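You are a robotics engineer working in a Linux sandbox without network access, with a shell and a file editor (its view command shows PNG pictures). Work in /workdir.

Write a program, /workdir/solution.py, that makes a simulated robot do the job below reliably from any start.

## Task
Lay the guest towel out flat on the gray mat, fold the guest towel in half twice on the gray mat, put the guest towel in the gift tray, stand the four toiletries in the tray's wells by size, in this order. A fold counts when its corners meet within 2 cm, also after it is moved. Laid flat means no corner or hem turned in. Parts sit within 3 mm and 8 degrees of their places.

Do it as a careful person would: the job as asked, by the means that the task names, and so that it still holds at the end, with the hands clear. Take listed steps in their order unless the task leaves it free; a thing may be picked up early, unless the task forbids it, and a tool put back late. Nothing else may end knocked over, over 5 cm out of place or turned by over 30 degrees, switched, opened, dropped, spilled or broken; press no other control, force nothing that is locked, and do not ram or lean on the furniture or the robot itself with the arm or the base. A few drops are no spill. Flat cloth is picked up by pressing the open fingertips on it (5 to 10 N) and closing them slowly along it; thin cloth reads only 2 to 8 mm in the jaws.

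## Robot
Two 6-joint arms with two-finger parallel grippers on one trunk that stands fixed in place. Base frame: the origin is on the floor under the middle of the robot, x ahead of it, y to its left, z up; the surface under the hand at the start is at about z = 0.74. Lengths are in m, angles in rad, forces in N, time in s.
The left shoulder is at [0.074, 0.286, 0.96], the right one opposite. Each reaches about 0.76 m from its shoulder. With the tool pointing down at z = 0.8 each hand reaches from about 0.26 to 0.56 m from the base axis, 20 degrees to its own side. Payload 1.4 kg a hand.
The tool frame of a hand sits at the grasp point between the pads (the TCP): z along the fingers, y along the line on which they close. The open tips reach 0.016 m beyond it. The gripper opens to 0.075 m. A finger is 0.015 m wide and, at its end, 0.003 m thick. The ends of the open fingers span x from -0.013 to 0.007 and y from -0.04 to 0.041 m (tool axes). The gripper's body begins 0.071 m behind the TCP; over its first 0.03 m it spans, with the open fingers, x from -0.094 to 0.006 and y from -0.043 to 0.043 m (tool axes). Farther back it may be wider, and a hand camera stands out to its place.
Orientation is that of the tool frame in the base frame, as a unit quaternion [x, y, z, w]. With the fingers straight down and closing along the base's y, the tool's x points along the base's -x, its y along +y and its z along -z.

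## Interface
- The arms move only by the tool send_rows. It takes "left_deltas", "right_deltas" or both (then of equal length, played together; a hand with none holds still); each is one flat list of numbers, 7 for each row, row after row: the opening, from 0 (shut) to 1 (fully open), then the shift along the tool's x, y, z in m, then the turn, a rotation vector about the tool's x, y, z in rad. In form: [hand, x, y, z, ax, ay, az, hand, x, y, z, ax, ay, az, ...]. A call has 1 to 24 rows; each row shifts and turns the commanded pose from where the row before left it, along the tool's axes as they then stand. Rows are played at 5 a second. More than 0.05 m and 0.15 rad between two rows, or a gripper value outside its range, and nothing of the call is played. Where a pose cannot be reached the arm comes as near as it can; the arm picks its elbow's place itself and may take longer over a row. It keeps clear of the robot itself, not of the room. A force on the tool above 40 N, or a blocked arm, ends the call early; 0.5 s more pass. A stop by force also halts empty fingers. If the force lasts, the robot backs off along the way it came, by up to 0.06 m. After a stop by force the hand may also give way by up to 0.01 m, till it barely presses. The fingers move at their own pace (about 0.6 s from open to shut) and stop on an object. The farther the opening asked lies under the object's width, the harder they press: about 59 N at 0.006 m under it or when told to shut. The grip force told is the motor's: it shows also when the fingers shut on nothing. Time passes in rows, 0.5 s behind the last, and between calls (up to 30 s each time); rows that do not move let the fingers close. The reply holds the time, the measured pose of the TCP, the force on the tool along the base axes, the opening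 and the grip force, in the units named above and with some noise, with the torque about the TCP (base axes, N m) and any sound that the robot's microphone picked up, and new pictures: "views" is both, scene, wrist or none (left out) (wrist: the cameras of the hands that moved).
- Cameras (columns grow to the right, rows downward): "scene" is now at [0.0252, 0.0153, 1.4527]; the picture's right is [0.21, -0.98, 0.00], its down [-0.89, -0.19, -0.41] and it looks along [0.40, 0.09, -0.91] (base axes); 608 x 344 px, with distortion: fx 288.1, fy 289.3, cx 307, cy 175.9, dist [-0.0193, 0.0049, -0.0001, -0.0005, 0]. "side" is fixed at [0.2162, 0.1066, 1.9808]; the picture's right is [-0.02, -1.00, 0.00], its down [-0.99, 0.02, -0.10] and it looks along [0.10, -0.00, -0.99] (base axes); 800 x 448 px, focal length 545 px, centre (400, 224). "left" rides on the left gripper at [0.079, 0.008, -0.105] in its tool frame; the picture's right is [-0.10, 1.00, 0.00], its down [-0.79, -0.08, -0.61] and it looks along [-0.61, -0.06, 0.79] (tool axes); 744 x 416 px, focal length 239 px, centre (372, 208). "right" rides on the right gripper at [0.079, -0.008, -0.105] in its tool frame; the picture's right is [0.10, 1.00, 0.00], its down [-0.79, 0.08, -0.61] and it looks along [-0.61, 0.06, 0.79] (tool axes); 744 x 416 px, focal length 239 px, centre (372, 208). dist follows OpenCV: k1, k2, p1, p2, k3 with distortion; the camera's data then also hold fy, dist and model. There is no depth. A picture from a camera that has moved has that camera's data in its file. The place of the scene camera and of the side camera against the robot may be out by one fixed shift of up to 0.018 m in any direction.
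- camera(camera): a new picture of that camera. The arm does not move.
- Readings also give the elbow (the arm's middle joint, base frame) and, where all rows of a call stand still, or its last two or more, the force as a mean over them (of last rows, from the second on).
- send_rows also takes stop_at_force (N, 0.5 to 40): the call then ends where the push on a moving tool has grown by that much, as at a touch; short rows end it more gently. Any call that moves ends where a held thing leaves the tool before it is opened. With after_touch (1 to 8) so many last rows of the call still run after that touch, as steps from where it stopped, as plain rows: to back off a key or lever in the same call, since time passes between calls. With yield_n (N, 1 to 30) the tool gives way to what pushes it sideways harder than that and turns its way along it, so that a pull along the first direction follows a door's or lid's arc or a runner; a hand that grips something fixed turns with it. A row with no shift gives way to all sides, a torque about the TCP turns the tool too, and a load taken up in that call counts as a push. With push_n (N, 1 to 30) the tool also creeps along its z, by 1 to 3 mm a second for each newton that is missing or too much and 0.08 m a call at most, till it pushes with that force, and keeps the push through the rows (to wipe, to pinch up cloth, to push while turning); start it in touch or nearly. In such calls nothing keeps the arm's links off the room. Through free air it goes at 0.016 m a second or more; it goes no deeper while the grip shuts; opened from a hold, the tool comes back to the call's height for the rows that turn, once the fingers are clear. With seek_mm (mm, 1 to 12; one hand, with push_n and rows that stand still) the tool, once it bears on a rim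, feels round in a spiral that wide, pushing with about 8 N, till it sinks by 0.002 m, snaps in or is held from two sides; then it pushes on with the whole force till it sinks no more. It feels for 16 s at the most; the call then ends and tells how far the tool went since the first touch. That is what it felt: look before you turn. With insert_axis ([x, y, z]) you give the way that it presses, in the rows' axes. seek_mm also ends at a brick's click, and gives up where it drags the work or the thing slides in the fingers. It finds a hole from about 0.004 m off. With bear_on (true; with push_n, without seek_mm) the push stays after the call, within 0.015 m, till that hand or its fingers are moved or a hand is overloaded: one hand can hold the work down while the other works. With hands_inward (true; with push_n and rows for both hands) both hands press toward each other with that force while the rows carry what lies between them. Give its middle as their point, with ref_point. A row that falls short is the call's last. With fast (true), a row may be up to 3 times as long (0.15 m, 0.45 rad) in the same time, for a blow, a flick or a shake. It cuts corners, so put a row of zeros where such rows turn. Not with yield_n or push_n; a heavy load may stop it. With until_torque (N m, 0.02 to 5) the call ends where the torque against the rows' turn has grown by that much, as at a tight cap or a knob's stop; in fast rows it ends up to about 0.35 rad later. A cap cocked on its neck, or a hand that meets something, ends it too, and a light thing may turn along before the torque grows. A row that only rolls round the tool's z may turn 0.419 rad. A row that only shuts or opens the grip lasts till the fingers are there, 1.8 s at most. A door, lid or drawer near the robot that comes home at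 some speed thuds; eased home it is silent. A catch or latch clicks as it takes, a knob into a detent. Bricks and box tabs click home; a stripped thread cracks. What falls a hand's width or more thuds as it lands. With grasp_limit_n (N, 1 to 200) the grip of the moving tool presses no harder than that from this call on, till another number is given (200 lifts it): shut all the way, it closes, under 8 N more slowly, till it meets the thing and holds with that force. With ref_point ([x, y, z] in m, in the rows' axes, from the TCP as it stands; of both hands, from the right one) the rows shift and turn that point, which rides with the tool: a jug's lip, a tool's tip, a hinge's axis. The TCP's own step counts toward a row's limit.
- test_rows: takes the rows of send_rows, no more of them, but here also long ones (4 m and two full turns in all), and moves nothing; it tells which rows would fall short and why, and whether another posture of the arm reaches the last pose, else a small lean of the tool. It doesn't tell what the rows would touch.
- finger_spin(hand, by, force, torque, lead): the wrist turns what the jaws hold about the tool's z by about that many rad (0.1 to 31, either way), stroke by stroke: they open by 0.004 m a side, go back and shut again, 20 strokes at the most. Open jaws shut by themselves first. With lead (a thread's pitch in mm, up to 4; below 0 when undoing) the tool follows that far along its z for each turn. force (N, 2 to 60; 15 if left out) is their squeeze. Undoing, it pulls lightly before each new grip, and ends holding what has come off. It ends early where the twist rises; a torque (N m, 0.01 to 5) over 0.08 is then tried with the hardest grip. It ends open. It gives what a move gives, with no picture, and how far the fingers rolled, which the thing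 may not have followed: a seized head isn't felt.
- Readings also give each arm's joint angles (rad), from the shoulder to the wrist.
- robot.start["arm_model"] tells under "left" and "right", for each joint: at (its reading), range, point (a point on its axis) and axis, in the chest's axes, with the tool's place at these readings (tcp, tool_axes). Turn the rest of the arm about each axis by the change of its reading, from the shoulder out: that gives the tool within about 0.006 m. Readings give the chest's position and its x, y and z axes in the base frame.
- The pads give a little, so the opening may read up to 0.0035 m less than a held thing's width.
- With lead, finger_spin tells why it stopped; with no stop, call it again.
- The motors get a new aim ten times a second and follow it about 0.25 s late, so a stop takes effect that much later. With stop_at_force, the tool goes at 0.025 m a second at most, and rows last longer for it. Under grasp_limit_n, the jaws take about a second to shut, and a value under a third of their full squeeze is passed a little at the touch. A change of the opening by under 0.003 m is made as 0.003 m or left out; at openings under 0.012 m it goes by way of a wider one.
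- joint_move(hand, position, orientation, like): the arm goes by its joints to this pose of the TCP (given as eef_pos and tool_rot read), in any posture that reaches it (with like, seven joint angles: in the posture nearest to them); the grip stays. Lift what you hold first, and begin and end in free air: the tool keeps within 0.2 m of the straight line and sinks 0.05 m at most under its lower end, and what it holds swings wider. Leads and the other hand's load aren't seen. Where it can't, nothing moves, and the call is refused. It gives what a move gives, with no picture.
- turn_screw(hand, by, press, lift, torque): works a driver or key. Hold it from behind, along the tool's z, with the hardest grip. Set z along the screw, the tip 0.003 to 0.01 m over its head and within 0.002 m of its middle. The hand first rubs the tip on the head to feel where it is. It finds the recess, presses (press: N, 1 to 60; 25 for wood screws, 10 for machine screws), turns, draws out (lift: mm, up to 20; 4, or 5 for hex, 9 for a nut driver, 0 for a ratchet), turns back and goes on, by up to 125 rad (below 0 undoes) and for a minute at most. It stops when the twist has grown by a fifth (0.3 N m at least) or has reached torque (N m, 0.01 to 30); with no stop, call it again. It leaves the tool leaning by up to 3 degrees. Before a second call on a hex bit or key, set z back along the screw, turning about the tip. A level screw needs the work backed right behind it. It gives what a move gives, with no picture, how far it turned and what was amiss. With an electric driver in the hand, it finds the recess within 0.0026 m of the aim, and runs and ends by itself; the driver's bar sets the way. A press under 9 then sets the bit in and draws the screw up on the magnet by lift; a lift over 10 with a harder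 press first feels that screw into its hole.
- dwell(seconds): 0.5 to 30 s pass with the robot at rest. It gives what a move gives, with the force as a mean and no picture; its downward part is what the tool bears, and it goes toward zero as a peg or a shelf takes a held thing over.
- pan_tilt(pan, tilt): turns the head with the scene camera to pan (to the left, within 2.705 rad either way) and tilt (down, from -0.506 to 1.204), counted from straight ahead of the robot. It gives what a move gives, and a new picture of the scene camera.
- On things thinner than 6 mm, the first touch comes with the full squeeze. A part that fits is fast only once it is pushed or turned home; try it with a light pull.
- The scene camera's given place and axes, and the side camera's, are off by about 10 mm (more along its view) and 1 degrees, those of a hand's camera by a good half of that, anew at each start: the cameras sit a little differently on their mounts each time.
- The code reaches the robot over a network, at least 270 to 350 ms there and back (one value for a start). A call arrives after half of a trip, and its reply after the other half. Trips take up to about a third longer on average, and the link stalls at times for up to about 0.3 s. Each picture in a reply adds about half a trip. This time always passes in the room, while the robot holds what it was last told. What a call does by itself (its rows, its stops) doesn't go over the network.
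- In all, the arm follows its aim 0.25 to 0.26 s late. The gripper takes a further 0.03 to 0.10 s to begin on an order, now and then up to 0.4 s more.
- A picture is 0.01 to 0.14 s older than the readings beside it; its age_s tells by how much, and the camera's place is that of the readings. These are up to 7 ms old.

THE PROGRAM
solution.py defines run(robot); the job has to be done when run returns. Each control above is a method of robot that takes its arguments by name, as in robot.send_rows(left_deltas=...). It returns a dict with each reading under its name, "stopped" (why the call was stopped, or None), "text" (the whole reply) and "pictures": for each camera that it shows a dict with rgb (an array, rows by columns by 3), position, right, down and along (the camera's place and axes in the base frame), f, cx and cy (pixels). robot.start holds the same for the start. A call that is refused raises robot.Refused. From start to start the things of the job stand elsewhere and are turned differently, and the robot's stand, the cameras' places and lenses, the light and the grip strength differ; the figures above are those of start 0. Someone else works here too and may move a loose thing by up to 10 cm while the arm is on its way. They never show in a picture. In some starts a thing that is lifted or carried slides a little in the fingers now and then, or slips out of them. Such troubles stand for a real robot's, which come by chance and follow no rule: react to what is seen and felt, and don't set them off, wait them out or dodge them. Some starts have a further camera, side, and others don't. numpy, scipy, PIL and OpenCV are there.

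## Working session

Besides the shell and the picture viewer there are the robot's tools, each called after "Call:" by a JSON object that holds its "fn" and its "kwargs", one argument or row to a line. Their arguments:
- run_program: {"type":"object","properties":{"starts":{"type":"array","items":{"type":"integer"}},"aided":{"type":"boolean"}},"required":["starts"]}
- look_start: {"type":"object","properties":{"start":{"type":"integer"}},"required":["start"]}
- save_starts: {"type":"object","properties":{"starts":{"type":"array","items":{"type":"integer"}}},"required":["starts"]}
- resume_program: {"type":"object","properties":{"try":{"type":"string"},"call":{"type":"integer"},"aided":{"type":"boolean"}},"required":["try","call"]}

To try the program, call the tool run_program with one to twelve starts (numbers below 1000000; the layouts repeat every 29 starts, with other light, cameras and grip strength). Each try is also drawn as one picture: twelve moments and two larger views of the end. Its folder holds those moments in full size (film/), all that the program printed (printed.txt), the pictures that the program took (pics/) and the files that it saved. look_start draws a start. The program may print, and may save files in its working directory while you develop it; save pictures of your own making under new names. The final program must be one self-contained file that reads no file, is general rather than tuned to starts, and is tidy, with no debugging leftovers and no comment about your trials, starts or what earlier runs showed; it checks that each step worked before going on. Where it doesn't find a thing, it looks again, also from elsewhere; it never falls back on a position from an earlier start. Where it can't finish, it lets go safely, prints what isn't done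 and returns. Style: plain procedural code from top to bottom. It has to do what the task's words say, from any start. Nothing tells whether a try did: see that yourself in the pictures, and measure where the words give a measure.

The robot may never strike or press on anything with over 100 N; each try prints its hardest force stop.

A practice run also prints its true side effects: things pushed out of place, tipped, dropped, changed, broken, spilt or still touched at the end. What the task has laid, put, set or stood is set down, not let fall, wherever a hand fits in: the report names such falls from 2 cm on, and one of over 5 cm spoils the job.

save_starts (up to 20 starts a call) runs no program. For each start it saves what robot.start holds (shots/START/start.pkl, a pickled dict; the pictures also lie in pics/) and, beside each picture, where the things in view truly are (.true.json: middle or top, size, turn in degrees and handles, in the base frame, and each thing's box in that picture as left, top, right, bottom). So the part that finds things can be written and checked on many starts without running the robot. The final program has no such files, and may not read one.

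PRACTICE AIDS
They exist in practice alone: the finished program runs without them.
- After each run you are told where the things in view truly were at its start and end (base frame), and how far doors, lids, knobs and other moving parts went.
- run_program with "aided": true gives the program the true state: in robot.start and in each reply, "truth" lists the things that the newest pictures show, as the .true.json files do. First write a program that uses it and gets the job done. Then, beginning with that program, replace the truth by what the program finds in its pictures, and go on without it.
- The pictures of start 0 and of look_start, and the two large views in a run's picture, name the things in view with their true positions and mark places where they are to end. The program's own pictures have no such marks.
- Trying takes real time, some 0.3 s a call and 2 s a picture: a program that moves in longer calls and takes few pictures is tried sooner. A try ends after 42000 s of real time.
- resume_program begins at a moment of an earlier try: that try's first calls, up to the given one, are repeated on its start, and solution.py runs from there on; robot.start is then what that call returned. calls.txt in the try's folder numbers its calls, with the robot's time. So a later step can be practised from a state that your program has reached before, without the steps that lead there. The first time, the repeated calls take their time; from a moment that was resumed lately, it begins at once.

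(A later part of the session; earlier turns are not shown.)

```bash
cd /workdir && wc -l src/*.py && cat src/h_cloth.py
```

```text
   139 src/a_base.py
   116 src/b_move.py
   229 src/c_see.py
   147 src/d_survey.py
    76 src/dev.py
    86 src/e_tray.py
   155 src/f_hand.py
   126 src/g_towel.py
   442 src/h_cloth.py
   217 src/i_fold.py
   139 src/j_things.py
   340 src/k_wells.py
    16 src/l_main.py
    80 src/x10.py
    23 src/x11.py
    65 src/x12.py
    52 src/x13.py
    49 src/x14.py
   107 src/x2.py
    63 src/x3.py
    69 src/x4.py
    21 src/x5.py
    33 src/x6.py
    37 src/x7.py
    13 src/x8.py
    25 src/x9.py
    25 src/xp.py
  2890 total

# ---------------------------------------------------------------- gripping cloth

DEPTH, INSET, LAYER, SLANT = 0.026, 0.02, 0.0036, 0.75
TURNS = np.stack(np.meshgrid(np.linspace(-1, 1, 9), np.arange(-18, 19) * 0.05, [0, 0.2, 0.45]), -1).reshape(-1, 3)


def clamp(edge_at, inward, side, depth=DEPTH, layers=1, play=0.3, floor=MAT_TOP):
    """A grip on an edge: one fingertip pins the cloth, on this side of the yaw, and the other scoops the edge up."""
    rise = LAYER * layers
    return dict(spot=edge_at + inward * depth, inward=inward, side=side, depth=depth, layers=layers, rise=rise, floor=floor,
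                yaw=heading(inward) - side * np.pi / 2, tilt=0.0, play=play, kind="clamp", jaw=min(depth + 0.01 + 0.6 * rise, JAW))


def landing(edge_at, inward, side, depth=DEPTH, layers=1, floor=MAT_TOP, play=0.3):
    """A grip as it sets its edge down: only the pinning fingertip touches."""
    return {**clamp(edge_at, inward, side, depth, layers, play, floor), "kind": "landing"}


def peel(edge_at, inward, side, depth, floor, slope):
    """A clamp on the top layer alone, which lies at a floor's height; its scooping finger keeps over the layers below."""
    return {**clamp(edge_at, inward, side, depth, 1, 0.2, floor), "kind": "peel", "slope": slope}


def clamp_pose(grip, jaw, yaw, tilt, lean):
    """The fingertips' middle and the hand's angles when a grip has closed to this opening."""
    cant = np.arcsin(grip["rise"] / max(jaw, 0.008 + 1.1 * grip["rise"], grip.get("least", 0)))
    cant = {"landing": -0.12, "peel": grip.get("slope")}.get(grip["kind"], cant) - lean
    place = grip["spot"] - grip["side"] * left_of(ray(yaw)) * jaw * np.cos(cant)[..., None] / 2
    height = grip["floor"] + grip["rise"] - jaw * np.sin(cant) / 2 + 0.005 * np.abs(np.sin(tilt))
    return at(place, height), np.stack([yaw, grip["side"] * cant, tilt], -1)


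def clamp_step(grip, jaw, shift, rows=1):
    tip, angles = clamp_pose(grip, max(jaw, 0.004 + grip["rise"]), *grip["turn"])
    return tip_step(tip + shift, grip_axes(angles), jaw, rows)


def fit_turn(hand, grip):
    """Choose the yaw, tilt and lean that reach and room allow for a grip; returns their cost."""
    def lack_of(turns):
        lack = 0.0
        for jaw in (grip["jaw"], 0.004 + grip["rise"]):
            tip, angles = clamp_pose(grip, jaw, *turns.T)
            axes = grip_axes(angles)
            pressed = tip - axes[..., 2] * TIP - UP * 0.006
            lack = lack + shortfall(hand, tip, axes, jaw) + np.maximum(0.5 - reach_margin(hand, pressed, axes) / 0.09, 0)
        return lack
    allowed = ((TURNS[:, 2] == 0) | (grip["kind"] == "landing")) & (np.abs(TURNS[:, 1]) < (0.31 if grip["layers"] > 2 else 1))
    changes = TURNS[allowed] * [grip["play"], 1, 1] - [0, grip["tilt"], 0]
    options = changes + [grip["yaw"], grip["tilt"], 0]
    grip["turn"], cost = cheapest(options, length(changes * [2, 1, 0.8]), lack_of)
    return cost


def holding(hand, least=0.0008):
    return state["jaw"][hand] == 0 and grip_width(hand) > least


def press(hand, force, rows):
    """Let the fingertips sink till they bear on what is under them."""
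    down = {"insert_axis": (-state["aim"][hand][1][2]).tolist()} if abs(aimed_angles(hand)[2]) > 0.15 else {}
    move({hand: [step(rows=rows)]}, push_n=force, **down)


def slide(hand, spot, shift, spin=0.0):
    """Press on the cloth with the open fingertips and push it along the mat, turning it about them."""
    park([other for other in HANDS if other != hand])
    angles = np.array([(bearing(hand, spot) + bearing(hand, spot + shift) - spin) / 2, 0.0, 0.0])
    angles = eased(hand, at(spot, CLOTH_TOP), angles, JAW)[0]
    if travel({hand: (at(spot, 0.8), angles)}, JAW):
        press(hand, 6.5, 20)
        move({hand: [tip_step(aimed_tip(hand) + at(shift, 0.0), grip_axes(angles + [spin, 0, 0])), step(rows=2)]}, 0.012, push_n=6.5)
        move({hand: [step(state["aim"][hand][0] + UP * z, rows=2) for z in (0.02, 0.07)]})


def take(grips, rim, squeeze=200):
    """Grip the cloth where it lies as the rim tells, with a second try; returns whether the hands hold it."""
    park([h for h in HANDS if h not in grips and not holding(h)])
    for least in (0.0022, 0.0012):
        if max(fit_turn(h, grip) for h, grip in grips.items()) > 14:
            return False
        poses = {h: clamp_pose(grip, grip["jaw"], *grip["turn"]) for h, grip in grips.items()}
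        if not travel({h: (tip + UP * 0.06, angles) for h, (tip, angles) in poses.items()}, JAW, "wrist"):
            return False
        shifts, over, closing = {}, {}, {}
        for hand, grip in grips.items():
            stack = grip["floor"] + grip["rise"] - ground(grip["spot"])
            shifts[hand] = drift(seen(hand), rim, grip["spot"], 0.06 + 4 * stack, grip["floor"] + grip["rise"])
            log("drift", hand, shifts[hand], grip["turn"], grip["spot"])
            if shifts[hand] is None:
                return False
            over[hand] = clamp_step(grip, grip["jaw"], at(shifts[hand], 0.007 + 0.65 * stack), 3)
        if not move({h: [leg] for h, leg in over.items()}):
            return False
        settle({h: leg[:2] for h, leg in over.items()}, 0.002, 2)
        for hand, grip in grips.items():
            press(hand, 6.5, 8 + int((grip["floor"] + grip["rise"] - ground(grip["spot"])) / 0.004))
            tip, angles = poses[hand]
            log("down", hand, fingertip(hand) - tip - at(shifts[hand], 0.0), grip_angles(measured(hand)[1]), state["reply"][hand + "_ft_force"])
            sunk = aimed_tip(hand) - tip + at(-0.008 * ray(angles[0]) * np.sin(angles[2]), 0.001 - 0.002 * ramp(length(tip[:2] - arm_base(hand)), 0.22, 0.32))
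            closing[hand] = [clamp_step(grip, jaw, sunk) for jaw in np.arange(grip["jaw"], 0.0085 + grip["rise"], -0.004)]
            closing[hand] += [clamp_step(grip, 0.0, sunk + UP * 0.0003 * k) for k in range(4)]
        move({h: legs[:-4] for h, legs in closing.items()}, grasp_limit_n=200)
        move({h: legs[-4:] for h, legs in closing.items()}, views=DEV_VIEWS, grasp_limit_n=squeeze)
        for hand, grip in grips.items():
            if state["jaw"][hand] > 0 or state["reply"][hand + "_finger_force"] < min(25, 0.6 * squeeze):
                move({hand: [step(jaw=0.0), step(rows=2)]})
                log("squeeze", state["reply"][hand + "_finger_force"])
            log("closed", hand, fingertip(hand) - clamp_pose(grip, 0.004 + grip["rise"], *grip["turn"])[0] - at(shifts[hand], 0.0), grip_width(hand), state["reply"][hand + "_ft_force"])
            if holding(hand, least):
                grip["spot"] = grip["spot"] + shifts[hand]
            else:
                move({hand: [step(jaw=grip["jaw"], rows=4)]})
        grips = {h: grip for h, grip in grips.items() if not holding(h)}
        if not grips:
            return True
    return False


def carry(tracks, speed=0.035, views=None):
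    """Lead gripping hands along their tracks (fingertip place and wished angles); returns whether they still hold."""
    paths, before = {h: [] for h in tracks}, {h: (aimed_tip(h), aimed_angles(h)) for h in tracks}
    for stops in zip(*tracks.values()):
        after = {h: (tip, unwound(h, tip, wish)) for h, (tip, wish) in zip(tracks, stops)}
        count = 1 + int(max(length(after[h][0] - before[h][0]) for h in tracks) / (2.01 * speed + 0.02))
        for hand in tracks:
            paths[hand] += [air_step(hand, *(a + (b - a) * k / count for a, b in zip(before[hand], after[hand])))
                            for k in range(1, count + 1)]
        before = after
    return move(paths, speed, views) and all(holding(h) for h in tracks)


def hover(grip, back, height, cant):
    """A track's stop over a grip's place, so far toward the cloth's body, with the fingers leaning that way."""
    yaw, tilt, lean = grip["turn"]
    return at(grip["spot"] + grip["inward"] * back, grip["floor"] + height), (yaw, grip["side"] * (cant - 1.5 * lean), tilt)


def laying(grip, hang, drag):
    """The track that brushes hanging cloth down, so that it lies flat behind its edge when that has come to a grip's place."""
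    stops = [(hang + drag + 0.01, hang + 0.04, 0.15), (hang + drag - 0.025, hang, 0.25),
             (hang + drag - 0.08, hang - 0.045, 0.3), (0.025, 0.028 + grip["rise"], 0.3)]
    return [hover(grip, *stop) for stop in stops]


def steady_tilt(hand, grip, track_of):
    """Give a grip the tilt that also serves the track that goes with it; returns what the two cost."""
    fit_turn(hand, grip)
    grip["tilt"] = grip["turn"][1]
    for tip, (yaw, cant, _) in track_of(grip):
        grip["tilt"] = eased(hand, tip, (yaw, cant, grip["tilt"]), 0.008)[0][2]
    cost = fit_turn(hand, grip)
    return cost + 0.5 * abs(grip["turn"][1]) + max(eased(hand, tip, wish, 0.008)[1] for tip, wish in track_of(grip))


def poise(grips, height=0.012):
    """Bring the held edges to rest so high over their places, in the posture in which they are set down."""
    over = {h: clamp_step(grip, 0.0, UP * height, 2) for h, grip in grips.items()}
    move({h: [leg] for h, leg in over.items()})
    settle({h: leg[:2] for h, leg in over.items()})


def set_down(grips, height=0.012, brush=0.0):
    """From their poise: pin the held edges, let them unroll, brush over them so far, and lift the hands off."""
    paths = {}
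    for hand, grip in grips.items():
        (aim_p, aim_R), (p, R, _, _) = state["aim"][hand], clamp_step(grip, 0.0, UP * height)
        log("set", hand, measured(hand)[0] - p, grip["spot"], grip["turn"])
        off, twist = aim_p - p - UP * 0.002, aim_R @ R.T
        legs = [clamp_step(grip, 0.0, off, 4)]
        legs += [clamp_step(grip, jaw, off) for jaw in np.linspace(0.008 + grip["rise"], grip["jaw"], 8)]
        legs += [clamp_step(grip, grip["jaw"], off + UP * z, 2) for z in (0.0, 0.015)]
        tip, angles = clamp_pose(grip, grip["jaw"], *grip["turn"])
        tip = tip + off - at(grip["inward"] * brush, 0.0)
        paths[hand] = [step(p, twist @ R, jaw, rows) for p, R, jaw, rows in legs]
        paths[hand] += [air_step(hand, tip + UP * z, angles, grip["jaw"], rows) for z, rows in ((0.015, 1 + int(brush / 0.01)), (0.03, 2), (0.07, 2))]
    if state.get("fine"):
        move({h: path[:10] for h, path in paths.items()}, views=DEV_VIEWS); tw("opened")
        paths = {h: path[10:] for h, path in paths.items()}
    move(paths)


def slip_out(hand, end, drop, slope):
    """Lower the slanted fingers so far, loosen them, and draw them out from under the edge that they hold."""
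    p, out, jaw = state["aim"][hand][0] - UP * drop, at(-end["inward"], slope), end["rise"] + 0.01
    log("slip", fingertip(hand) - at(end["spot"], end["floor"]), grip_angles(measured(hand)[1]), grip_width(hand))
    move({hand: [step(p, rows=3), step(p + UP * 0.003, jaw=jaw, rows=2), step(rows=2)]}, views=DEV_VIEWS)
    tw("opened")
    p = p + UP * 0.003 + out * (end["depth"] + 0.015)
    move({hand: [step(p, rows=6), air_step(hand, p + state["aim"][hand][1][:, 2] * TIP + UP * 0.05, aimed_angles(hand) * [1, 0.5, 1])]})


def open_hands(hands):
    for hand in hands:
        if state["jaw"][hand] == 0:
            move({hand: [air_step(hand, aimed_tip(hand) + UP * z, aimed_angles(hand), 0.04, 3) for z in (0.0, 0.06)]})


def let_go():
    """Trail whatever cloth the hands hold down onto the mat, and open them."""
    held = [h for h in HANDS if holding(h) and aimed_tip(h)[2] > 0.82]
    open_hands([h for h in HANDS if h not in held])
    if held:
        park([h for h in HANDS if h not in held])
        first = {"left": 0.15 if len(held) > 1 else -0.03, "right": -0.15 if len(held) > 1 else -0.08}
        carry({h: [(at(from_frame(stop, state["place"]), z), aimed_angles(h) * [1, 0, 0])
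                   for stop, z in (([0.14, first[h]], 0.95), ([0.02, SIDE[h] * 0.15], 0.77))] for h in held})
        open_hands(held)


# ---------------------------------------------------------------- laying the towel flat

def room_around(points):
    """How far these places on the mat are from all that stands on it."""
    return np.min([box_distance(in_frame(points, pose), half) - rounding for pose, half, rounding, _ in state["solids"].values()], 0)


def hem_clamp(place, hand):
    return clamp(from_frame([0.0, SIDE[hand] * (LONG / 2 - INSET)], place), ray(place[2]), -1)


def work_place():
    """Where the flat towel lies best for both hands: the middle of its near hem, and the heading across it."""
    mat, options = state["mat"], []
    near = max(0.014 - MAT[0], 0.255 - mat[0])
    for v in np.arange(-0.15, MAT[1] - LONG / 2 - 0.02, 0.01):
        place = np.append(from_frame([near, v], mat), mat[2])
        room = room_around(from_frame(box_points([0, -LONG / 2, 0], [SHORT, LONG / 2, 0], (9, 9, 1))[:, :2], place)).min()
        if room > 0.025 and len(options) < 8:
            far = turned_over(hem_clamp(place, "right"), from_frame([SHORT / 2 + 0.022, -LONG / 2], place), -left_of(ray(mat[2])), INSET + 0.01, DEPTH)
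            cost = fit_turn("right", hem_clamp(place, "right")) + fit_turn("right", far)
            cost += fit_turn("left", clamp(from_frame([0.09, -LONG / 2], place), left_of(ray(mat[2])), 1, 0.035, 2, 0.15))
            options.append((cost - 8 * min(room, 0.045) + 2 * v, place))
    log("place", [(round(float(c), 2), round(float(p[1]), 3)) for c, p in options])
    return min(options, key=lambda option: option[0])[1] if options else None


def corner_clamp(tip, onward, side, inset=INSET):
    """A grip on the hem that runs on from a tip, or on the one that runs back from it."""
    along = tip["on"] if onward else tip["back"]
    grip = clamp(tip["at"] + along * inset, left_of(along) * (1 if onward else -1), side, play=0.45)
    return {**grip, "inset": inset, "corner": tip["at"], "onward": onward}


def free_corner(rim, shown):
    """A grip for the left hand on what looks most like a free corner."""
    options = []
    for tip in tips(rim, shown):
        for side in (1, -1):
            grip = corner_clamp(tip, False, side)
            looks = 0.8 * abs(tip["angle"] - 1.57) - 8 * length(tip["at"] - rim.mean(0)) + 3 * tip["at"][0]
            options.append((looks + 0.3 * fit_turn("left", grip) + 0.3 * (side > 0), grip))
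    cost, grip = min(options, key=lambda option: option[0], default=(np.inf, None))
    return grip if cost < 1.5 else None


def anchor_for(middle):
    """Where a swung corner is best put down: well away from the heap, on its near right, and handy for the right hand."""
    place = state["place"]
    spots = from_frame(plan_grid(0.015, (0.0, -LONG / 2 - 0.06), (0.11, 0.0)).reshape(-1, 2), place)
    far, room = length(spots - middle), room_around(spots)
    cost = 6 * np.abs(spots[:, 0] - middle[0] + 0.09) + 30 * np.maximum(0.295 - far, 0) + 1.5 * np.maximum(far - 0.32, 0)
    cost += 15 * np.maximum(0.045 - room, 0) + 10 * (room < 0.025) + 6 * np.maximum(length(spots - arm_base("right")) - 0.54, 0)
    best = np.argsort(cost)[:8]
    cost = cost[best] + [0.6 * fit_turn("right", clamp(spot + [0.0, INSET], ray(place[2]), -1)) for spot in spots[best]]
    return np.append(spots[best[cost.argmin()]], place[2] + 0.2)


def swing(grip, middle, low):
    """Open the heap by the held corner, which ends within the right hand's reach; returns where, or None.

    Low, the corner peels the heap open over its far side; otherwise the towel is hung up and trailed out."""
    top = from_frame([0.13, LONG / 2 + 0.05], state["place"])
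    anchor = anchor_for(middle if low else top)
    end = landing(from_frame([INSET, 0.0], anchor), left_of(ray(anchor[2])), -grip["side"], play=0.9)
    log("anchor", anchor, anchor[:2] - middle, fit_turn("left", end), end["turn"])
    start, first = aimed_tip("left")[:2], aimed_angles("left") * [1, 0, 0]
    last = unwound("left", end["spot"], [end["turn"][0], 0, 0])
    if low:
        out, over = middle[0] + 0.09, min(anchor[1], middle[1] - 0.28)
        stops = [((start + [out, start[1] - 0.03]) / 2, 0.075, 0.2), ([out, start[1] - 0.04], 0.1, 0.4),
                 ([out - 0.01, (start[1] + over) / 2 - 0.03], 0.1, 0.6), ([out - 0.04, over], 0.1, 0.8),
                 (from_frame([0.05, -0.005], anchor), 0.08, 1.0)]
    else:
        stops = [((start + top) / 2, 0.2, 0.3), (top, 0.32, 1.0)]
        stops += [(top + (end["spot"] - top) * run, z, 1.0) for run, z in ((0.05, 0.31), (0.2, 0.26), (0.5, 0.16), (0.8, 0.07))]
    track = [(at(xy, CLOTH_TOP + z), first + (last - first) * turned) for xy, z, turned in [(start, 0.035, 0.0)] + stops]
    if not carry({"left": track + [hover(end, 0.01, 0.025, 0.2)]}, 0.03):
        return None
    move({"left": [clamp_step(end, 0.0, UP * 0.012, 3)]})
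    set_down({"left": end})
    return anchor[:2]


def hem_pairs(rim, shown, corner):
    """Pairs of the rim's tips, in the rim's order, each with a doubt that they end a long hem.

    Where a corner is known to lie, its hems may still be gathered into pleats."""
    found, pairs = tips(rim, shown), []

    def run(a, b):
        return (b["index"] - a["index"]) % len(rim) * 0.002

    def short_hem(a, b):
        square = max(a["angle"], b["angle"]) < 1.95
        return square and 0.2 < length(b["at"] - a["at"]) < SHORT + 0.01 and 0.225 < run(a, b) < SHORT + 0.028 and bow(rim, a["at"], b["at"]) < 0.03
    for a in found:
        for b in found:
            chord = b["at"] - a["at"]
            known = corner is not None and min(length(tip["at"] - corner) for tip in (a, b)) < 0.07
            if 0.13 < length(chord) < LONG + 0.07 and run(a, b) < 0.5 and (known or not short_hem(a, b)):
                beside = any(short_hem(c, a) or short_hem(b, c) for c in found)
                doubt = 4 * sum(max(tip["angle"] - 1.85, 0) for tip in (a, b)) - 0.7 * beside + (-0.5 if known else 0.9 * (corner is not None))
                doubt += (3 if known else 6 if beside else 20) * max(0.3 - run(a, b), 0)
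                doubt += 12 * max(run(a, b) - 0.41, 0) + 15 * max(length(chord) - LONG, 0)
                doubt += 4 * (1 - max(a["on"] @ unit(chord), -b["back"] @ unit(chord)))
                doubt += sum(4 * max(2.1 - c["angle"], 0) for c in found if 0 < run(a, c) < run(a, b))
                bulge = ((a["at"] - np.roll(rim, -a["index"], 0)[:int(run(a, b) / 0.002)]) @ left_of(unit(chord))).max()
                pairs.append((doubt + 25 * max(bulge - 0.05, 0), a, b))
    return pairs


def long_hem(rim, shown, corner, far_doubt):
    """Grips for both hands on what looks like the corners of a long hem, or None."""
    pairs = [(doubt + far_doubt * (b["at"][1] > a["at"][1]), a, b) for doubt, a, b in hem_pairs(rim, shown, corner)]
    for doubt, a, b in sorted(pairs, key=lambda pair: pair[0])[:4]:
        near = b["at"][1] < a["at"][1]
        clean = bow(rim, a["at"], b["at"]) < 0.025 and length(a["at"] - b["at"]) > LONG - 0.04
        grips = {}
        for hand, tip in (("right", b if near else a), ("left", a if near else b)):
            inset = 0.045 if clean and (tip["angle"] < 1.62 or hand == "right") else INSET
            grips[hand] = corner_clamp(tip, tip is a, -1 if near else 1, inset)
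        cost = sum(fit_turn(h, grip) for h, grip in grips.items())
        log("pair", true_pair(a["at"], b["at"]), round(doubt, 2), round(cost, 2), length(a["at"] - b["at"]), [g["inset"] for g in grips.values()], a["angle"], b["angle"])
        if doubt < 1.5 and cost < 10:
            return grips
    return None


def take_anew(hand, grips):
    """Find a corner that has shifted in the hand's own picture, and grip it there."""
    grip = grips[hand]
    if not travel({hand: (at(grip["spot"], 0.82), grip["turn"] * [1, 0, 0] + [0, 0, grip["turn"][1]])}, JAW, "wrist"):
        return False
    rim, shown = outline(seen(hand), grip["corner"], 0.11, 0.002)
    near = [] if rim is None else [tip for tip in tips(rim, shown) if length(tip["at"] - grip["corner"]) < 0.06]
    log("anew", hand, len(near))
    if near:
        grips[hand] = corner_clamp(min(near, key=lambda tip: tip["angle"]), grip["onward"], grip["side"], grip["inset"])
    return bool(near) and take({hand: grips[hand]}, rim)


def take_both(grips, rim):
    """Grip a hem with both hands; where its ends lie close, the left one first draws its end out of the right one's way."""
    def taken(hands):
        return take({h: grips[h] for h in hands}, rim) or all(holding(h) or take_anew(h, grips) for h in hands)
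    apart = grips["left"]["spot"] - grips["right"]["spot"]
    if length(apart) > 0.25:
        return taken(HANDS)
    if not taken(["left"]):
        return False
    tip, angles = aimed_tip("left"), aimed_angles("left") * [1, 0, 1]
    aside = tip[:2] + unit(unit(apart) + [0, 1]) * (0.27 - length(apart))
    return carry({"left": [(tip + UP * 0.025, angles), (at(aside, 0.79), angles)]}, 0.03) and taken(["right"])


def spread(held):
    """With a long hem in both hands: hang the towel, draw the hem taut, and lay the towel down toward the robot."""
    place, hang, lifts = state["place"], SHORT - DEPTH, {}
    sideways = {h: SIDE[h] * (LONG / 2 - grip["inset"] - 0.001) for h, grip in held.items()}
    for hand, grip in held.items():
        start, first = aimed_tip(hand), aimed_angles(hand) * [1, 0, 1]
        top, wish = from_frame([0.1, sideways[hand] - SIDE[hand] * 0.018], place), np.array([place[2] + np.pi / 2, 0, first[2]])
        lifts[hand] = [(at(start[:2] + (top - start[:2]) * run - grip["inward"] * back, max(MAT_TOP + z, start[2])), first + (wish - first) * run)
                       for run, back, z in ((0.0, 0.01, 0.025), (0.4, 0.035, 0.07), (0.8, 0.02, 0.18), (1, 0.0, 0.29), (1, 0.0, 0.29))]
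    if not carry(lifts, 0.035, DEV_SCENE):
        return False
    for slack in (0.018, 0.009, 0.0):
        if slack < 0.018:
            move({h: [air_step(h, at(from_frame([0.1, sideways[h] - SIDE[h] * slack], place), lift[-1][0][2]), lift[-1][1], rows=2), step()]
                  for h, lift in lifts.items()})
        lacking = sideways["left"] - sideways["right"] - 2 * slack - length(fingertip("left") - fingertip("right"))
        log("stretch", slack, lacking)
        if lacking > 0.014:
            sideways = {h: sideways[h] - SIDE[h] * (slack + lacking / 2 - 0.003) for h in HANDS}
            break
    tw("hung1")
    grips = {h: landing(from_frame([0.0, sideways[h]], place), ray(place[2]), -1) for h in HANDS}
    for drag in (0.05, 0.035, 0.02, 0.005):
        costs = [steady_tilt(h, grip, lambda grip: laying(grip, hang, drag)) for h, grip in grips.items()]
        if max(costs) < 10:
            break
    log("spread", lacking, drag, costs, [g["turn"] for g in grips.values()])
    tracks = {h: laying(grip, hang, drag) for h, grip in grips.items()}
    if not carry({h: track[:1] * 4 + track[1:] for h, track in tracks.items()}, 0.028):
        return False
    poise(grips)
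    set_down(grips)
    return True


def lay_flat():
    """Open the towel out until it lies flat; returns its rim, or None."""
    spreads, swings, corner = 0, 0, None
    for attempt in range(20):
        park(HANDS)
        rim, shown = towel_outline()
        if rim is None:
            continue
        tw("look")
        uneven, opened = unevenness(rim, shown, np.array([SHORT, LONG])), area(rim) / (LONG * SHORT)
        log("uneven", uneven, opened)
        if uneven.max() < 1:
            return rim
        if dev_late(): return None
        middle = rim.mean(0)
        anchor = anchor_for(middle)[:2]
        crowded = max(0.3 - length(anchor - middle), 0) + max(0.055 - room_around(anchor), 0)
        log("crowded", crowded)
        if attempt == 0 and crowded > 0.02:
            slide("left", middle, ray(state["place"][2] + np.pi / 2) * min(crowded + 0.01, 0.09))
            continue
        promising = opened > 0.68 + 0.04 * spreads or corner is not None
        grips = long_hem(rim, shown, corner, 1.5 if swings == 1 and not spreads else 0.5) if promising and spreads < 4 else None
        if grips:
            done = take_both(grips, rim) and spread(grips)
            spreads, corner = spreads + 1, None if done or spreads else corner
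            if not done and holding("left") and not holding("right") and aimed_tip("left")[2] > 0.82:
                log("LOST")
                open_hands(["right"])
                park(["right"])
                corner, spreads = swing(grips["left"], middle, False), 0
        else:
            grip = free_corner(rim, shown)
            corner = swing(grip, middle, not swings) if grip and take({"left": grip}, rim) else None
            done = corner is not None
            spreads, swings = 0, swings + done
        if not done:
            log("MISS")
            let_go()
    return None
```

```bash
cd /workdir && cat src/i_fold.py
```

```text
# ---------------------------------------------------------------- folding

POISE = 0.028


def laid_on(corner, target, inward, outward, side, inset, flap, layers, floor):
    """A grip as it lays its corner on a target near the corner below; so much cloth unrolls from the fingers."""
    end = landing(target - outward * inset, inward, side, flap, layers, floor)
    return {**end, "corner": corner, "outward": outward}


def turned_over(grip, corner, outward, inset, flap):
    """The grip as it lays its edge, turned over, on a corner that lies below."""
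    end = laid_on(corner, corner, -grip["inward"], outward, -grip["side"], inset, flap, grip["layers"], MAT_TOP + grip["rise"])
    return {**end, "tilt": grip["tilt"], "jaw": grip["jaw"] + 0.015}


def follow_edge(hand, end):
    """Shift an edge's place with the hem below it, as the slanted hand's camera has just seen that."""
    corner = edge_near(seen(hand), end["corner"], -end["inward"], end["outward"], MAT_TOP + 0.003)
    log("edge", end["corner"], corner, fingertip(hand))
    tw("hover")
    if corner is not None:
        end.update(spot=end["spot"] + corner - end["corner"], corner=corner)


def follow_corners(ends, limit):
    """Shift the edges' places with the corners below them, as the hand cameras have just seen these."""
    for hand, end in ends.items():
        level = end["floor"] + 0.5 * (end["floor"] - ground(end["spot"])) - 0.002
        corner = corner_near(seen(hand), end["corner"], -end["inward"], end["outward"], level)
        log("far", hand, end["corner"], corner, (fingertip(hand)[:2] - (end["corner"] if corner is None else corner)) @ end["inward"], fingertip(hand)[2] - MAT_TOP)
        if corner is not None and length(corner - end["corner"]) < limit:
            end.update(spot=end["spot"] + corner - end["corner"], corner=corner)
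    tw("hover")


def lay_on(ends, stops, brush, first=0.05, rounds=3):
    """Line the held edges up with the corners below while the layers still slide on each other, then set them straight down."""
    follow_corners(ends, first)
    for hand, end in ends.items():
        fit_turn(hand, end)
    for stop in stops:
        if not carry({h: [hover(end, *stop)] * 3 for h, end in ends.items()}, 0.015, "wrist"):
            return False
        follow_corners(ends, 0.018)
    move({h: [clamp_step(end, 0.0, UP * POISE, 3)] for h, end in ends.items()})
    for k in range(rounds):
        goals = {h: clamp_step(end, 0.0, UP * POISE)[:2] for h, end in ends.items()}
        off = {h: goal for h, goal in goals.items() if not k or length(goal[0] - measured(h)[0]) > 0.003}
        if not off or not correct(off, "wrist"):
            break
        follow_corners({h: ends[h] for h in off}, 0.018)
    set_down(ends, POISE, brush)
    return True


def first_fold(rim):
    """Lift the near hem, which draws the far one within reach, and lay it on that."""
    near_left, near_right, far_right, far_left = corners_of(rim)
    along = unit(near_left - near_right)
    ahead, grips, ends = -left_of(along), {}, {}

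    def track_of(grip):
        return [hover(grip, *stop) for stop in ((0.0, 0.03, 0.3), (-0.02, 0.15, 0.2), (0.0, 0.11, 0.0), (0.04, 0.075, -0.3))]
    for hand, corner in (("right", near_right), ("left", near_left)):
        grips[hand] = clamp(corner - SIDE[hand] * along * V["inset"], ahead, -1, play=0.15)
        steady_tilt(hand, grips[hand], track_of)
    if not take(grips, rim) or not carry({h: track_of(grip) + track_of(grip)[-1:] for h, grip in grips.items()}, 0.025, "wrist"):
        return False
    for hand, grip in grips.items():
        outward = SIDE[hand] * along
        ends[hand] = turned_over(grip, grip["spot"] + ahead * 0.135 + outward * V["inset"], outward, V["inset"] - 0.003 - SIDE[hand] * V["pre"][hand], V["flap1"][hand])
    return lay_on(ends, ((0.034, 0.042, 0.3), (0.006, 0.058, 0.1)), 0.035)


def slant_for(hand, end, height, slope, most):
    """The largest cant with which a hand can set an edge down and slip out from under it."""
    cants = np.arange(most, 0.25, -0.05)
    tip, (yaw, _, tilt) = hover(end, 0.0, height, 0.0)
    axes = grip_axes(np.column_stack([np.full(len(cants), yaw), end["side"] * cants, np.full(len(cants), tilt)]))
    lack = sum(shortfall(hand, tip + at(-end["inward"], slope) * out, axes, 0.02) for out in (0.0, 0.5 * end["depth"], end["depth"] + 0.015))
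    return cants[lack.argmin()]


def second_fold(rim):
    """Lay the strip's one end on its other. The fingers roll over with it, so that its two layers stay together."""
    way, draw = V["way"], V["draw"]
    near_stays, near_moves, moves, stays = corners_of(rim)[[0, 1, 2, 3] if way > 0 else [1, 0, 3, 2]]
    along = unit(stays - moves)
    grip = clamp(moves + unit(near_moves - moves) * V["from2"], along, way, V["depth2"], 2, play=0.15)
    span = length(stays - moves) - grip["depth"] - draw

    def track_of(grip):
        up = ((0.0, draw + 0.04, 0.3), (0.06, draw + 0.035, 0.1)) if draw else ((0.06, 0.045, 0.4),)
        return [hover(grip, *stop) for stop in ((0.012, 0.035, 0.5), *up, (0.5 * span, 0.06 + 0.2 * draw, 0.0), (span - 0.085, 0.06, -0.35))]
    log("fold2", steady_tilt("left", grip, track_of))
    track = track_of(grip)
    if not take({"left": grip}, rim, V["squeeze"]) or not carry({"left": track + track[-1:]}, 0.025, "wrist"):
        return False
    end = turned_over(grip, stays - along * draw, -way * left_of(along), V["from2"] - 0.003 - V["across2"], V["flap2"])
    follow_corners({"left": end}, 0.06)
    end["turn"] = np.array([grip["turn"][0], grip["turn"][1], 0.0])
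    cant = slant_for("left", end, 0.016, 0.15, V["cant2"])
    if not carry({"left": [hover(end, 0.006, 0.045, cant)] * 2}, 0.015, "wrist"):
        return False
    follow_edge("left", end)
    cant = slant_for("left", end, 0.016, 0.15, cant)
    move({"left": [air_step("left", *hover(end, 0.0, 0.027, cant), rows=3)]})
    for k in range(3):
        goal = air_step("left", *hover(end, 0.0, 0.027, cant))[:2]
        if k and length(goal[0] - measured("left")[0]) < 0.003 or not correct({"left": goal}, "wrist"):
            break
        follow_edge("left", end)
    tw("held2")
    slip_out("left", end, 0.011, 0.15)
    return True


def packet_grip(make, pose, half, side, **rest):
    """A grip on the folded towel's open end; its frame's x runs to that end, and the corners lie to the right."""
    grip = make(from_frame([half[0], -V["way"] * V["aside"]], pose), -ray(pose[2]), side, V["depth"], 4, play=0.1, **rest)
    if grip["kind"] == "clamp" and grip["floor"] > MAT_TOP:
        grip["jaw"] = V["depth"] + 0.008
    return {**grip, "pose": pose, "hang": 2 * half[0] - V["depth"] - 0.01, "least": V["least"]}


def laying_packet(end):
    track = laying(end, end["hang"], V["drag"])
    if end.get("cant"):
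        track = track[:2] + [hover(end, end["hang"] + V["drag"] - 0.08, end["hang"] - 0.05, 0.7 * end["cant"]), hover(end, 0.0, 0.03, end["cant"])]
    return track


def strain(hand, grip):
    """What a grip on all layers costs a hand: it holds them best upright, within easy reach."""
    out = grip["spot"] - arm_base(hand)
    return fit_turn(hand, grip) + 3 * abs(grip["turn"][1]) + 3 * max(length(out) - 0.42, 0) + 0.1 * abs(wrap(grip["yaw"] - heading(out)))


def plan_carry(pose, half, goals, floor):
    """The cheapest way to take the folded towel from a pose to one of the goals: its cost, the hand, and the two grips."""
    plans = []
    for hand in HANDS:
        for side in (1, -1):
            grip = packet_grip(clamp, pose, half, side, floor=ground(pose[:2]))
            cost = strain(hand, grip)
            for goal in goals if cost < 10 else []:
                end = packet_grip(landing, goal, half, side, floor=floor)
                plans.append((cost + steady_tilt(hand, end, laying_packet) + strain(hand, end), hand, grip, end))
    return min(plans, key=lambda plan: plan[0], default=(np.inf, None, None, None))


def tray_poses(half):
    """The two ways in which the folded towel can lie in the tray's compartment, with the spare length at its open end."""
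    lies = state["tray"][2] + np.array([0.5, -0.5]) * np.pi
    return [np.append(from_frame(COMPARTMENT, state["tray"]) - ray(lie) * np.clip(0.107 - half[0], 0, 0.015), lie) for lie in lies]


def handy_pose(pose, half):
    """A pose on the mat to which the folded towel can be carried, and from which it goes best into the tray."""
    options = []
    for hand in HANDS:
        for side in (1, -1):
            ends = [packet_grip(landing, goal, half, side, floor=FLOOR) for goal in tray_poses(half)]
            options.append((min(strain(hand, end) for end in ends), hand, side))
    _, hand, side = min(options)
    log("tray hands", options)
    options = []
    for turned in V["way"] * np.array([0.5, 0.65, 0.8, 0.95]) * np.pi:
        for spot in plan_grid(0.04, (0.09, -0.14), (0.18, 0.15)).reshape(-1, 2):
            goal = np.append(from_frame(spot, state["place"]), state["place"][2] + turned)
            corners = from_frame(box_points([*-half, 0], [*half, 0], (5, 5, 1))[:, :2], goal)
            if room_around(corners).min() > 0.035 and box_distance(in_frame(corners, state["mat"]), MAT).max() < -0.01:
                grip = packet_grip(clamp, goal, half, side)
                stretch = max(length(grip["spot"] - arm_base(h)) for h in (hand, "left"))
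                options.append((3 * max(stretch - 0.4, 0.33 - stretch, 0) + 0.1 * abs(wrap(goal[2] - pose[2])) + 0.5 * length(goal[:2] - pose[:2]), goal, grip))
    found = [(cost + strain(hand, grip), goal) for cost, goal, grip in sorted(options, key=lambda option: option[0])[:12]]
    log("handy", [(round(float(c), 2), g) for c, g in found[:4]])
    return min(found, key=lambda option: option[0], default=(0, pose))[1]


def carry_packet(rim, hand, grip, end):
    """Hang the folded towel up by all its layers at its open end, and lay it down as the end grip tells."""
    log("carry", hand, grip["side"], grip["turn"], end["turn"], end["pose"])
    if not take({hand: grip}, rim, V["squeeze"]):
        return False
    tw("nipped")
    if V["cant3"]:
        end["turn"][2] = 0.0
        end["cant"] = slant_for(hand, end, 0.017, 0.45, V["cant3"])
    track, hang = laying_packet(end), end["hang"]
    top, wish = track[0]
    passed = np.linspace(grip["spot"] + grip["inward"] * 0.8 * hang, top[:2], 20)
    under = [solid[3] for solid in state["solids"].values() if box_distance(in_frame(passed, solid[0]), solid[1]).min() < 0.13]
    high = max(max(under + [MAT_TOP]) + hang + 0.04, top[2])
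    lift = [hover(grip, *stop) for stop in ((0.005, 0.04, 0.6), (0.25 * hang, 0.7 * hang, 0.4), (0.7 * hang, hang + 0.02, 0.2), (0.8 * hang, high - grip["floor"], 0.0))]
    if not carry({hand: lift}, 0.03):
        return False
    first = aimed_angles(hand)
    places = sweep(hand, aimed_tip(hand), at(top, high), 4)
    if not carry({hand: [(place, first + (unwound(hand, top, wish) - first) * k / 4) for k, place in enumerate(places)]}, 0.04):
        return False
    if not carry({hand: track[:1] * 4}, 0.03, DEV_BOTH):
        return False
    tw("over4")
    if not carry({hand: track}, 0.022):
        return False
    if V["cant3"]:
        settle({hand: air_step(hand, *track[-1])[:2]}, 0.004, 1)
        slip_out(hand, end, 0.013, 0.45)
        return True
    move({hand: [clamp_step(end, 0.0, UP * 0.012, 3)]})
    set_down({hand: end}, 0.012, V["brush3"])
    return True
```

```bash
cd /workdir && cat src/x14.py src/dev.py src/l_main.py
```

```text
DEV_VIEWS,DEV_SCENE,DEV_BOTH=None,None,'both'
def now(): return state['reply']['time_s']
def fake(): return 'fake' in os.getcwd()
def after(tag,z):
    park(HANDS); rim,shown=towel_outline(z); return rim,tw(tag)
def look_packet(tag,heading_,order,tray=False):
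    rim,c=after(tag,0.772 if tray else 0.757); pose,half=packet_pose(rim,heading_); log('packet',pose,half)
    return rim,pose,half,c[order][:,:2]
def peek_packet(pose,half,tray):
    e,h=ray(pose[2]),-V['way']*left_of(ray(pose[2])); z=(FLOOR if tray else MAT_TOP)+0.014; m=from_frame((half-0.01)*[1,-V['way']],pose); used=None
    views=[('top',0.02,0.02,0.16),('diag',0.065,0.065,0.12),('end',0.1,-0.015,0.11),('hem',-0.015,0.1,0.11)] [:2] if tray else [('top',0.02,0.02,0.16),('diag',0.085,0.085,0.1)]
    for name,a,b,up in views:
        opts=[(peek_pose(k,at(m+e*a+h*b,z+up+more),at(m,z)),k,more) for k in HANDS for more in (0,0.03) if length(m-arm_base(k))<0.68 and used in (None,k)]
        (goal,cost),k,more=min(opts,key=lambda o:o[0][1]+20*o[2]+2*length(m-arm_base(o[1])))
        log('peek',name,k,more,round(cost,2),goal[1])
        if cost<3: used=k; travel({k:goal},JAW,'wrist'); tw(name+'4')
def span(c): return length(c[:,None]-c).max()
def run(robot):
    global V,DEV_VIEWS
    n=startno(); robot=Spy(robot); begin(robot); v=n//29%12; state['late']=270
    way=1 if v%4==3 else -1
    V=dict(way=way,draw=(0.0,0.08,0.08,0.08)[v%4],cant2=1.0,pre=dict(left=0.006,right=0.008) if way>0 else dict(left=-0.005*(v%4==2),right=0.0),squeeze=(200,12,12)[v//4],from2=(0.03,0.03,0.02)[v//4],cant3=(0,0.75,0.75)[v%3],
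           inset=0.02,flap1=dict(left=0.038+0.002*way,right=0.038-0.002*way),depth2=0.035,flap2=0.038,across2=0.0,drag=0.01,brush3=0.04,aside=0.02,depth=0.05,least=0.0,end=430); log(V)
    if fake(): survey(); truth_solids()
    else: log('survey',look_around(),state.get('mat'),state.get('tray'),true_thing('gift tray'),state['solids'].get('board'),true_thing('black prep board'))
    state['place']=work_place(); log('place',state['place'])
    rim=lay_flat()
    if rim is None: return
    log('FLAT'); state['fine']=True; DEV_VIEWS='wrist'
    if not first_fold(rim): return log('MISS')
    rim,c=after('fold1',0.749); y=np.argsort(c[:,1]); R=y[:2][np.argsort(c[y[:2],2])]; L=y[2:][np.argsort(c[y[2:],2])]; order=[L[0],L[1],R[1],R[0]][::way]
    if fake(): order=[3,3,2,2]
    if not second_fold(rim): return log('MISS')
    state['expect']=None
    rim,pose,half,c=look_packet('fold2',way*np.pi/2,order); peek_packet(pose,half,False)
    for op in range(2):
        if now()>V['end'] and not fake() or span(c)>0.07 and not fake(): return
        cost,hand,grip,end=plan_carry(pose,half,tray_poses(half),FLOOR); log('op tray',cost)
        if cost>1.2 and not op:
            goal=handy_pose(pose,half); state['expect']=goal; log('op slide',goal)
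            slide('left',pose[:2],goal[:2]-pose[:2],wrap(goal[2]-pose[2]))
            rim,pose,half,c=look_packet('after slide',goal[2],order); log('lies',pose-goal)
            cost,hand,grip,end=plan_carry(pose,half,tray_poses(half),FLOOR); log('op tray',cost)
        if cost>14: return
        if not carry_packet(rim,hand,grip,end): log('MISS'); let_go(); end=grip
        state['expect']=end['pose']
        rim,pose,half,c=look_packet('after tray',end['pose'][2],order,ground(end['pose'][:2])>0.75); log('lies',in_frame(pose,end['pose']),wrap(pose[2]-end['pose'][2]))
        peek_packet(pose,half,ground(pose[:2])>0.75)

# ---- DEV
import os, pickle, time as _time
np.set_printoptions(precision=4,suppress=True,linewidth=200)
def startno(): return int(os.getcwd().split('start')[-1].split('_')[0])
def log(*a):
    with open('log.txt','a') as f: print(f"[{state['reply']['time_s']:.0f}]" if state else '',*a,file=f)
class Spy:
    def __init__(s,robot):
        os.makedirs('pics',exist_ok=True); s.r=robot; s.start=robot.start; s.Refused=robot.Refused; s.seen=set(os.listdir('pics')); s.n=0; s.t0=_time.time(); s.truth=robot.start.get('truth'); s.known={}; s.note(s.truth)
        s.rec('start',{},robot.start,sorted(f for f in s.seen if f.endswith('png')))
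    def note(s,t):
        for th in (t if isinstance(t,list) else t['things']) if t else []:
            if 'centre' in th: s.known[th['name']]=th
    def rec(s,name,kw,r,files):
        d={k:v for k,v in r.items() if k!='pictures'}
        d['pictures']={c:{k:v for k,v in p.items() if k!='rgb'} for c,p in (r.get('pictures') or {}).items()}
        with open('trace.pkl','ab') as f: pickle.dump(dict(n=s.n,call=name,kw=kw,reply=d,files=files,real=_time.time()-s.t0,aim=dict(state.get('aim',{})),mount=dict(state.get('mount',{})),st={k:state.get(k) for k in ('error','head','cast','mat','mount','tray','solids','things')}),f)
    def __getattr__(s,name):
        fn=getattr(s.r,name)
        def call(**kw):
            r=fn(**kw); s.n+=1
            now=set(os.listdir('pics')); files=sorted(f for f in now-s.seen if f.endswith('png')); s.seen=now
            s.rec(name,kw,r,files)
            if r.get('truth'): s.truth=r['truth']; s.note(s.truth)
            hs=[h for h in HANDS if h+'_deltas' in kw]
            with open('log.txt','a') as f:
                print(f"  #{s.n} t={r.get('time_s')} real={_time.time()-s.t0:.0f} {name}",{k:(len(v)//7 if 'deltas' in k else v) for k,v in kw.items()},
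                  *[f"{h[0]} {r[h+'_eef_pos']} F{r[h+'_ft_force']} w{r[h+'_grip_width']} g{r[h+'_finger_force']}" for h in hs if h+'_eef_pos' in r],(r.get('stopped') or '')[:90],['NOTE '+l[:170] for l in r['text'].split('\n') if 'out of reach' in l or 'leant' in l or 'sound' in l or 'thud' in l] or '',files,file=f)
            return r
        return call
def true_thing(name): return state['robot'].known.get(name)
def tw(tag=''):
    T=true_thing('guest towel')
    if T is None: log(tag,'no towel'); return state.get('T')
    c=np.array(T['own_corners']); state['T']=c
    log(tag,'TOWEL',c.tolist(),'open',T['lies_open'],'top',T['top_z'],'edges',np.round(np.linalg.norm(c-np.roll(c,-1,0),axis=1),3),'diag',np.round(np.linalg.norm(c[:2]-c[2:],axis=1),3))
    return c
def truth_solids():
    t,b=true_thing('gift tray'),true_thing('black prep board')
    if t: state['tray']=np.array([*t['centre'][:2],np.radians(t['yaw'])]); state['solids'].update(tray_solids(state['tray']))
    state['solids']['board']=(np.array([*b['centre'][:2],np.radians(b['yaw']+90)]) if b else state['mat']+[-0.01,-0.28,0],BOARD_HALF,0,BOARD_TOP)
    for k in ['hand cream pot','bath salts tube','rose oil vial','balm stick']:
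        t=true_thing(k)
        if t: state['solids'][k]=(np.array([*t['centre'][:2],0]),np.zeros(2),max(t['size'][:2])/2,t['foot_top_z'][1])
def next_job():
    import json,fcntl
    with open('/workdir/tmp/queue.json','r+') as f:
        fcntl.flock(f,fcntl.LOCK_EX); q=json.load(f); job=q.pop(0); f.seek(0); f.truncate(); json.dump(q,f)
    return job
def restore(run):
    t=state['reply']['time_s']; tr=[]
    with open(f'/workdir/runs/{run}/trace.pkl','rb') as f:
        while True:
            try: tr.append(pickle.load(f))
            except EOFError: break
    k=min(range(len(tr)-1),key=lambda k:abs((tr[k]['reply'].get('time_s') or -9)-t))
    state.update({a:b for a,b in tr[k+1]['st'].items() if b is not None}); state['aim']=tr[k+1]['aim']
    state['sent']={h:reading_for(h,*state['aim'][h]) for h in HANDS}
    state['jaw']={h:(0.0 if grip_width(h)<0.015 else min(grip_width(h),JAW)) for h in HANDS}
    for e in tr[:k+1]: state['robot'].note(e['reply'].get('truth'))
    log('restored',run,tr[k]['n'],t,tr[k]['reply']['time_s'])
def play(legs,**k):
    return move({h:[l[h] for l in legs] for h in legs[0]},**k)
NAMES={'pot':'hand cream pot','tube':'bath salts tube','vial':'rose oil vial','balm':'balm stick'}
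def off_truth(name,foot,axes):
    t=true_thing(NAMES[name])
    return 'no truth' if t is None else f"off {np.round((foot+axes[:,2]*TOILETRIES[name][4]/2-t['centre'])*1000,1)} tilt {np.degrees(np.arccos(min(axes[2,2],1))):.0f}/{t['tilt']}"
def truth_in_well(name):
    t,y=true_thing(NAMES[name]),true_thing('gift tray')
    if t is None or y is None: return 'no truth'
    return f"TRUE {np.round((t['centre'][:2]-from_frame([WELL_LINE,WELLS[name][0]],np.array([*y['centre'][:2],np.radians(y['yaw'])])))*1000,1)} z {t['foot_top_z'][0]} tilt {t['tilt']}"
def true_pair(a,b):
    if state.get('T') is None: return '??'
    return ''.join('ABCD'[d.argmin()] if d.min()<0.02 else '-' for d in [length(state['T'][:,:2]-p) for p in (a,b)])
def dev_late(): return state['reply']['time_s']>state.get('late',1e9)


# ---------------------------------------------------------------- the job

def look_around():
    """Learn how the robot stands, and where mat, tray, board and toiletries are; returns whether all of them showed."""
    if not any(survey() and state["tray"] is not None for _ in range(3)):
        return False
    note_tray(state["tray"])
    for view in other_views():
        board = find_board(view, state["tray"])
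        if board is not None:
            state["solids"]["board"] = board, BOARD_HALF, 0.0, BOARD_TOP
            break
    take_stock(set())
    return True
```

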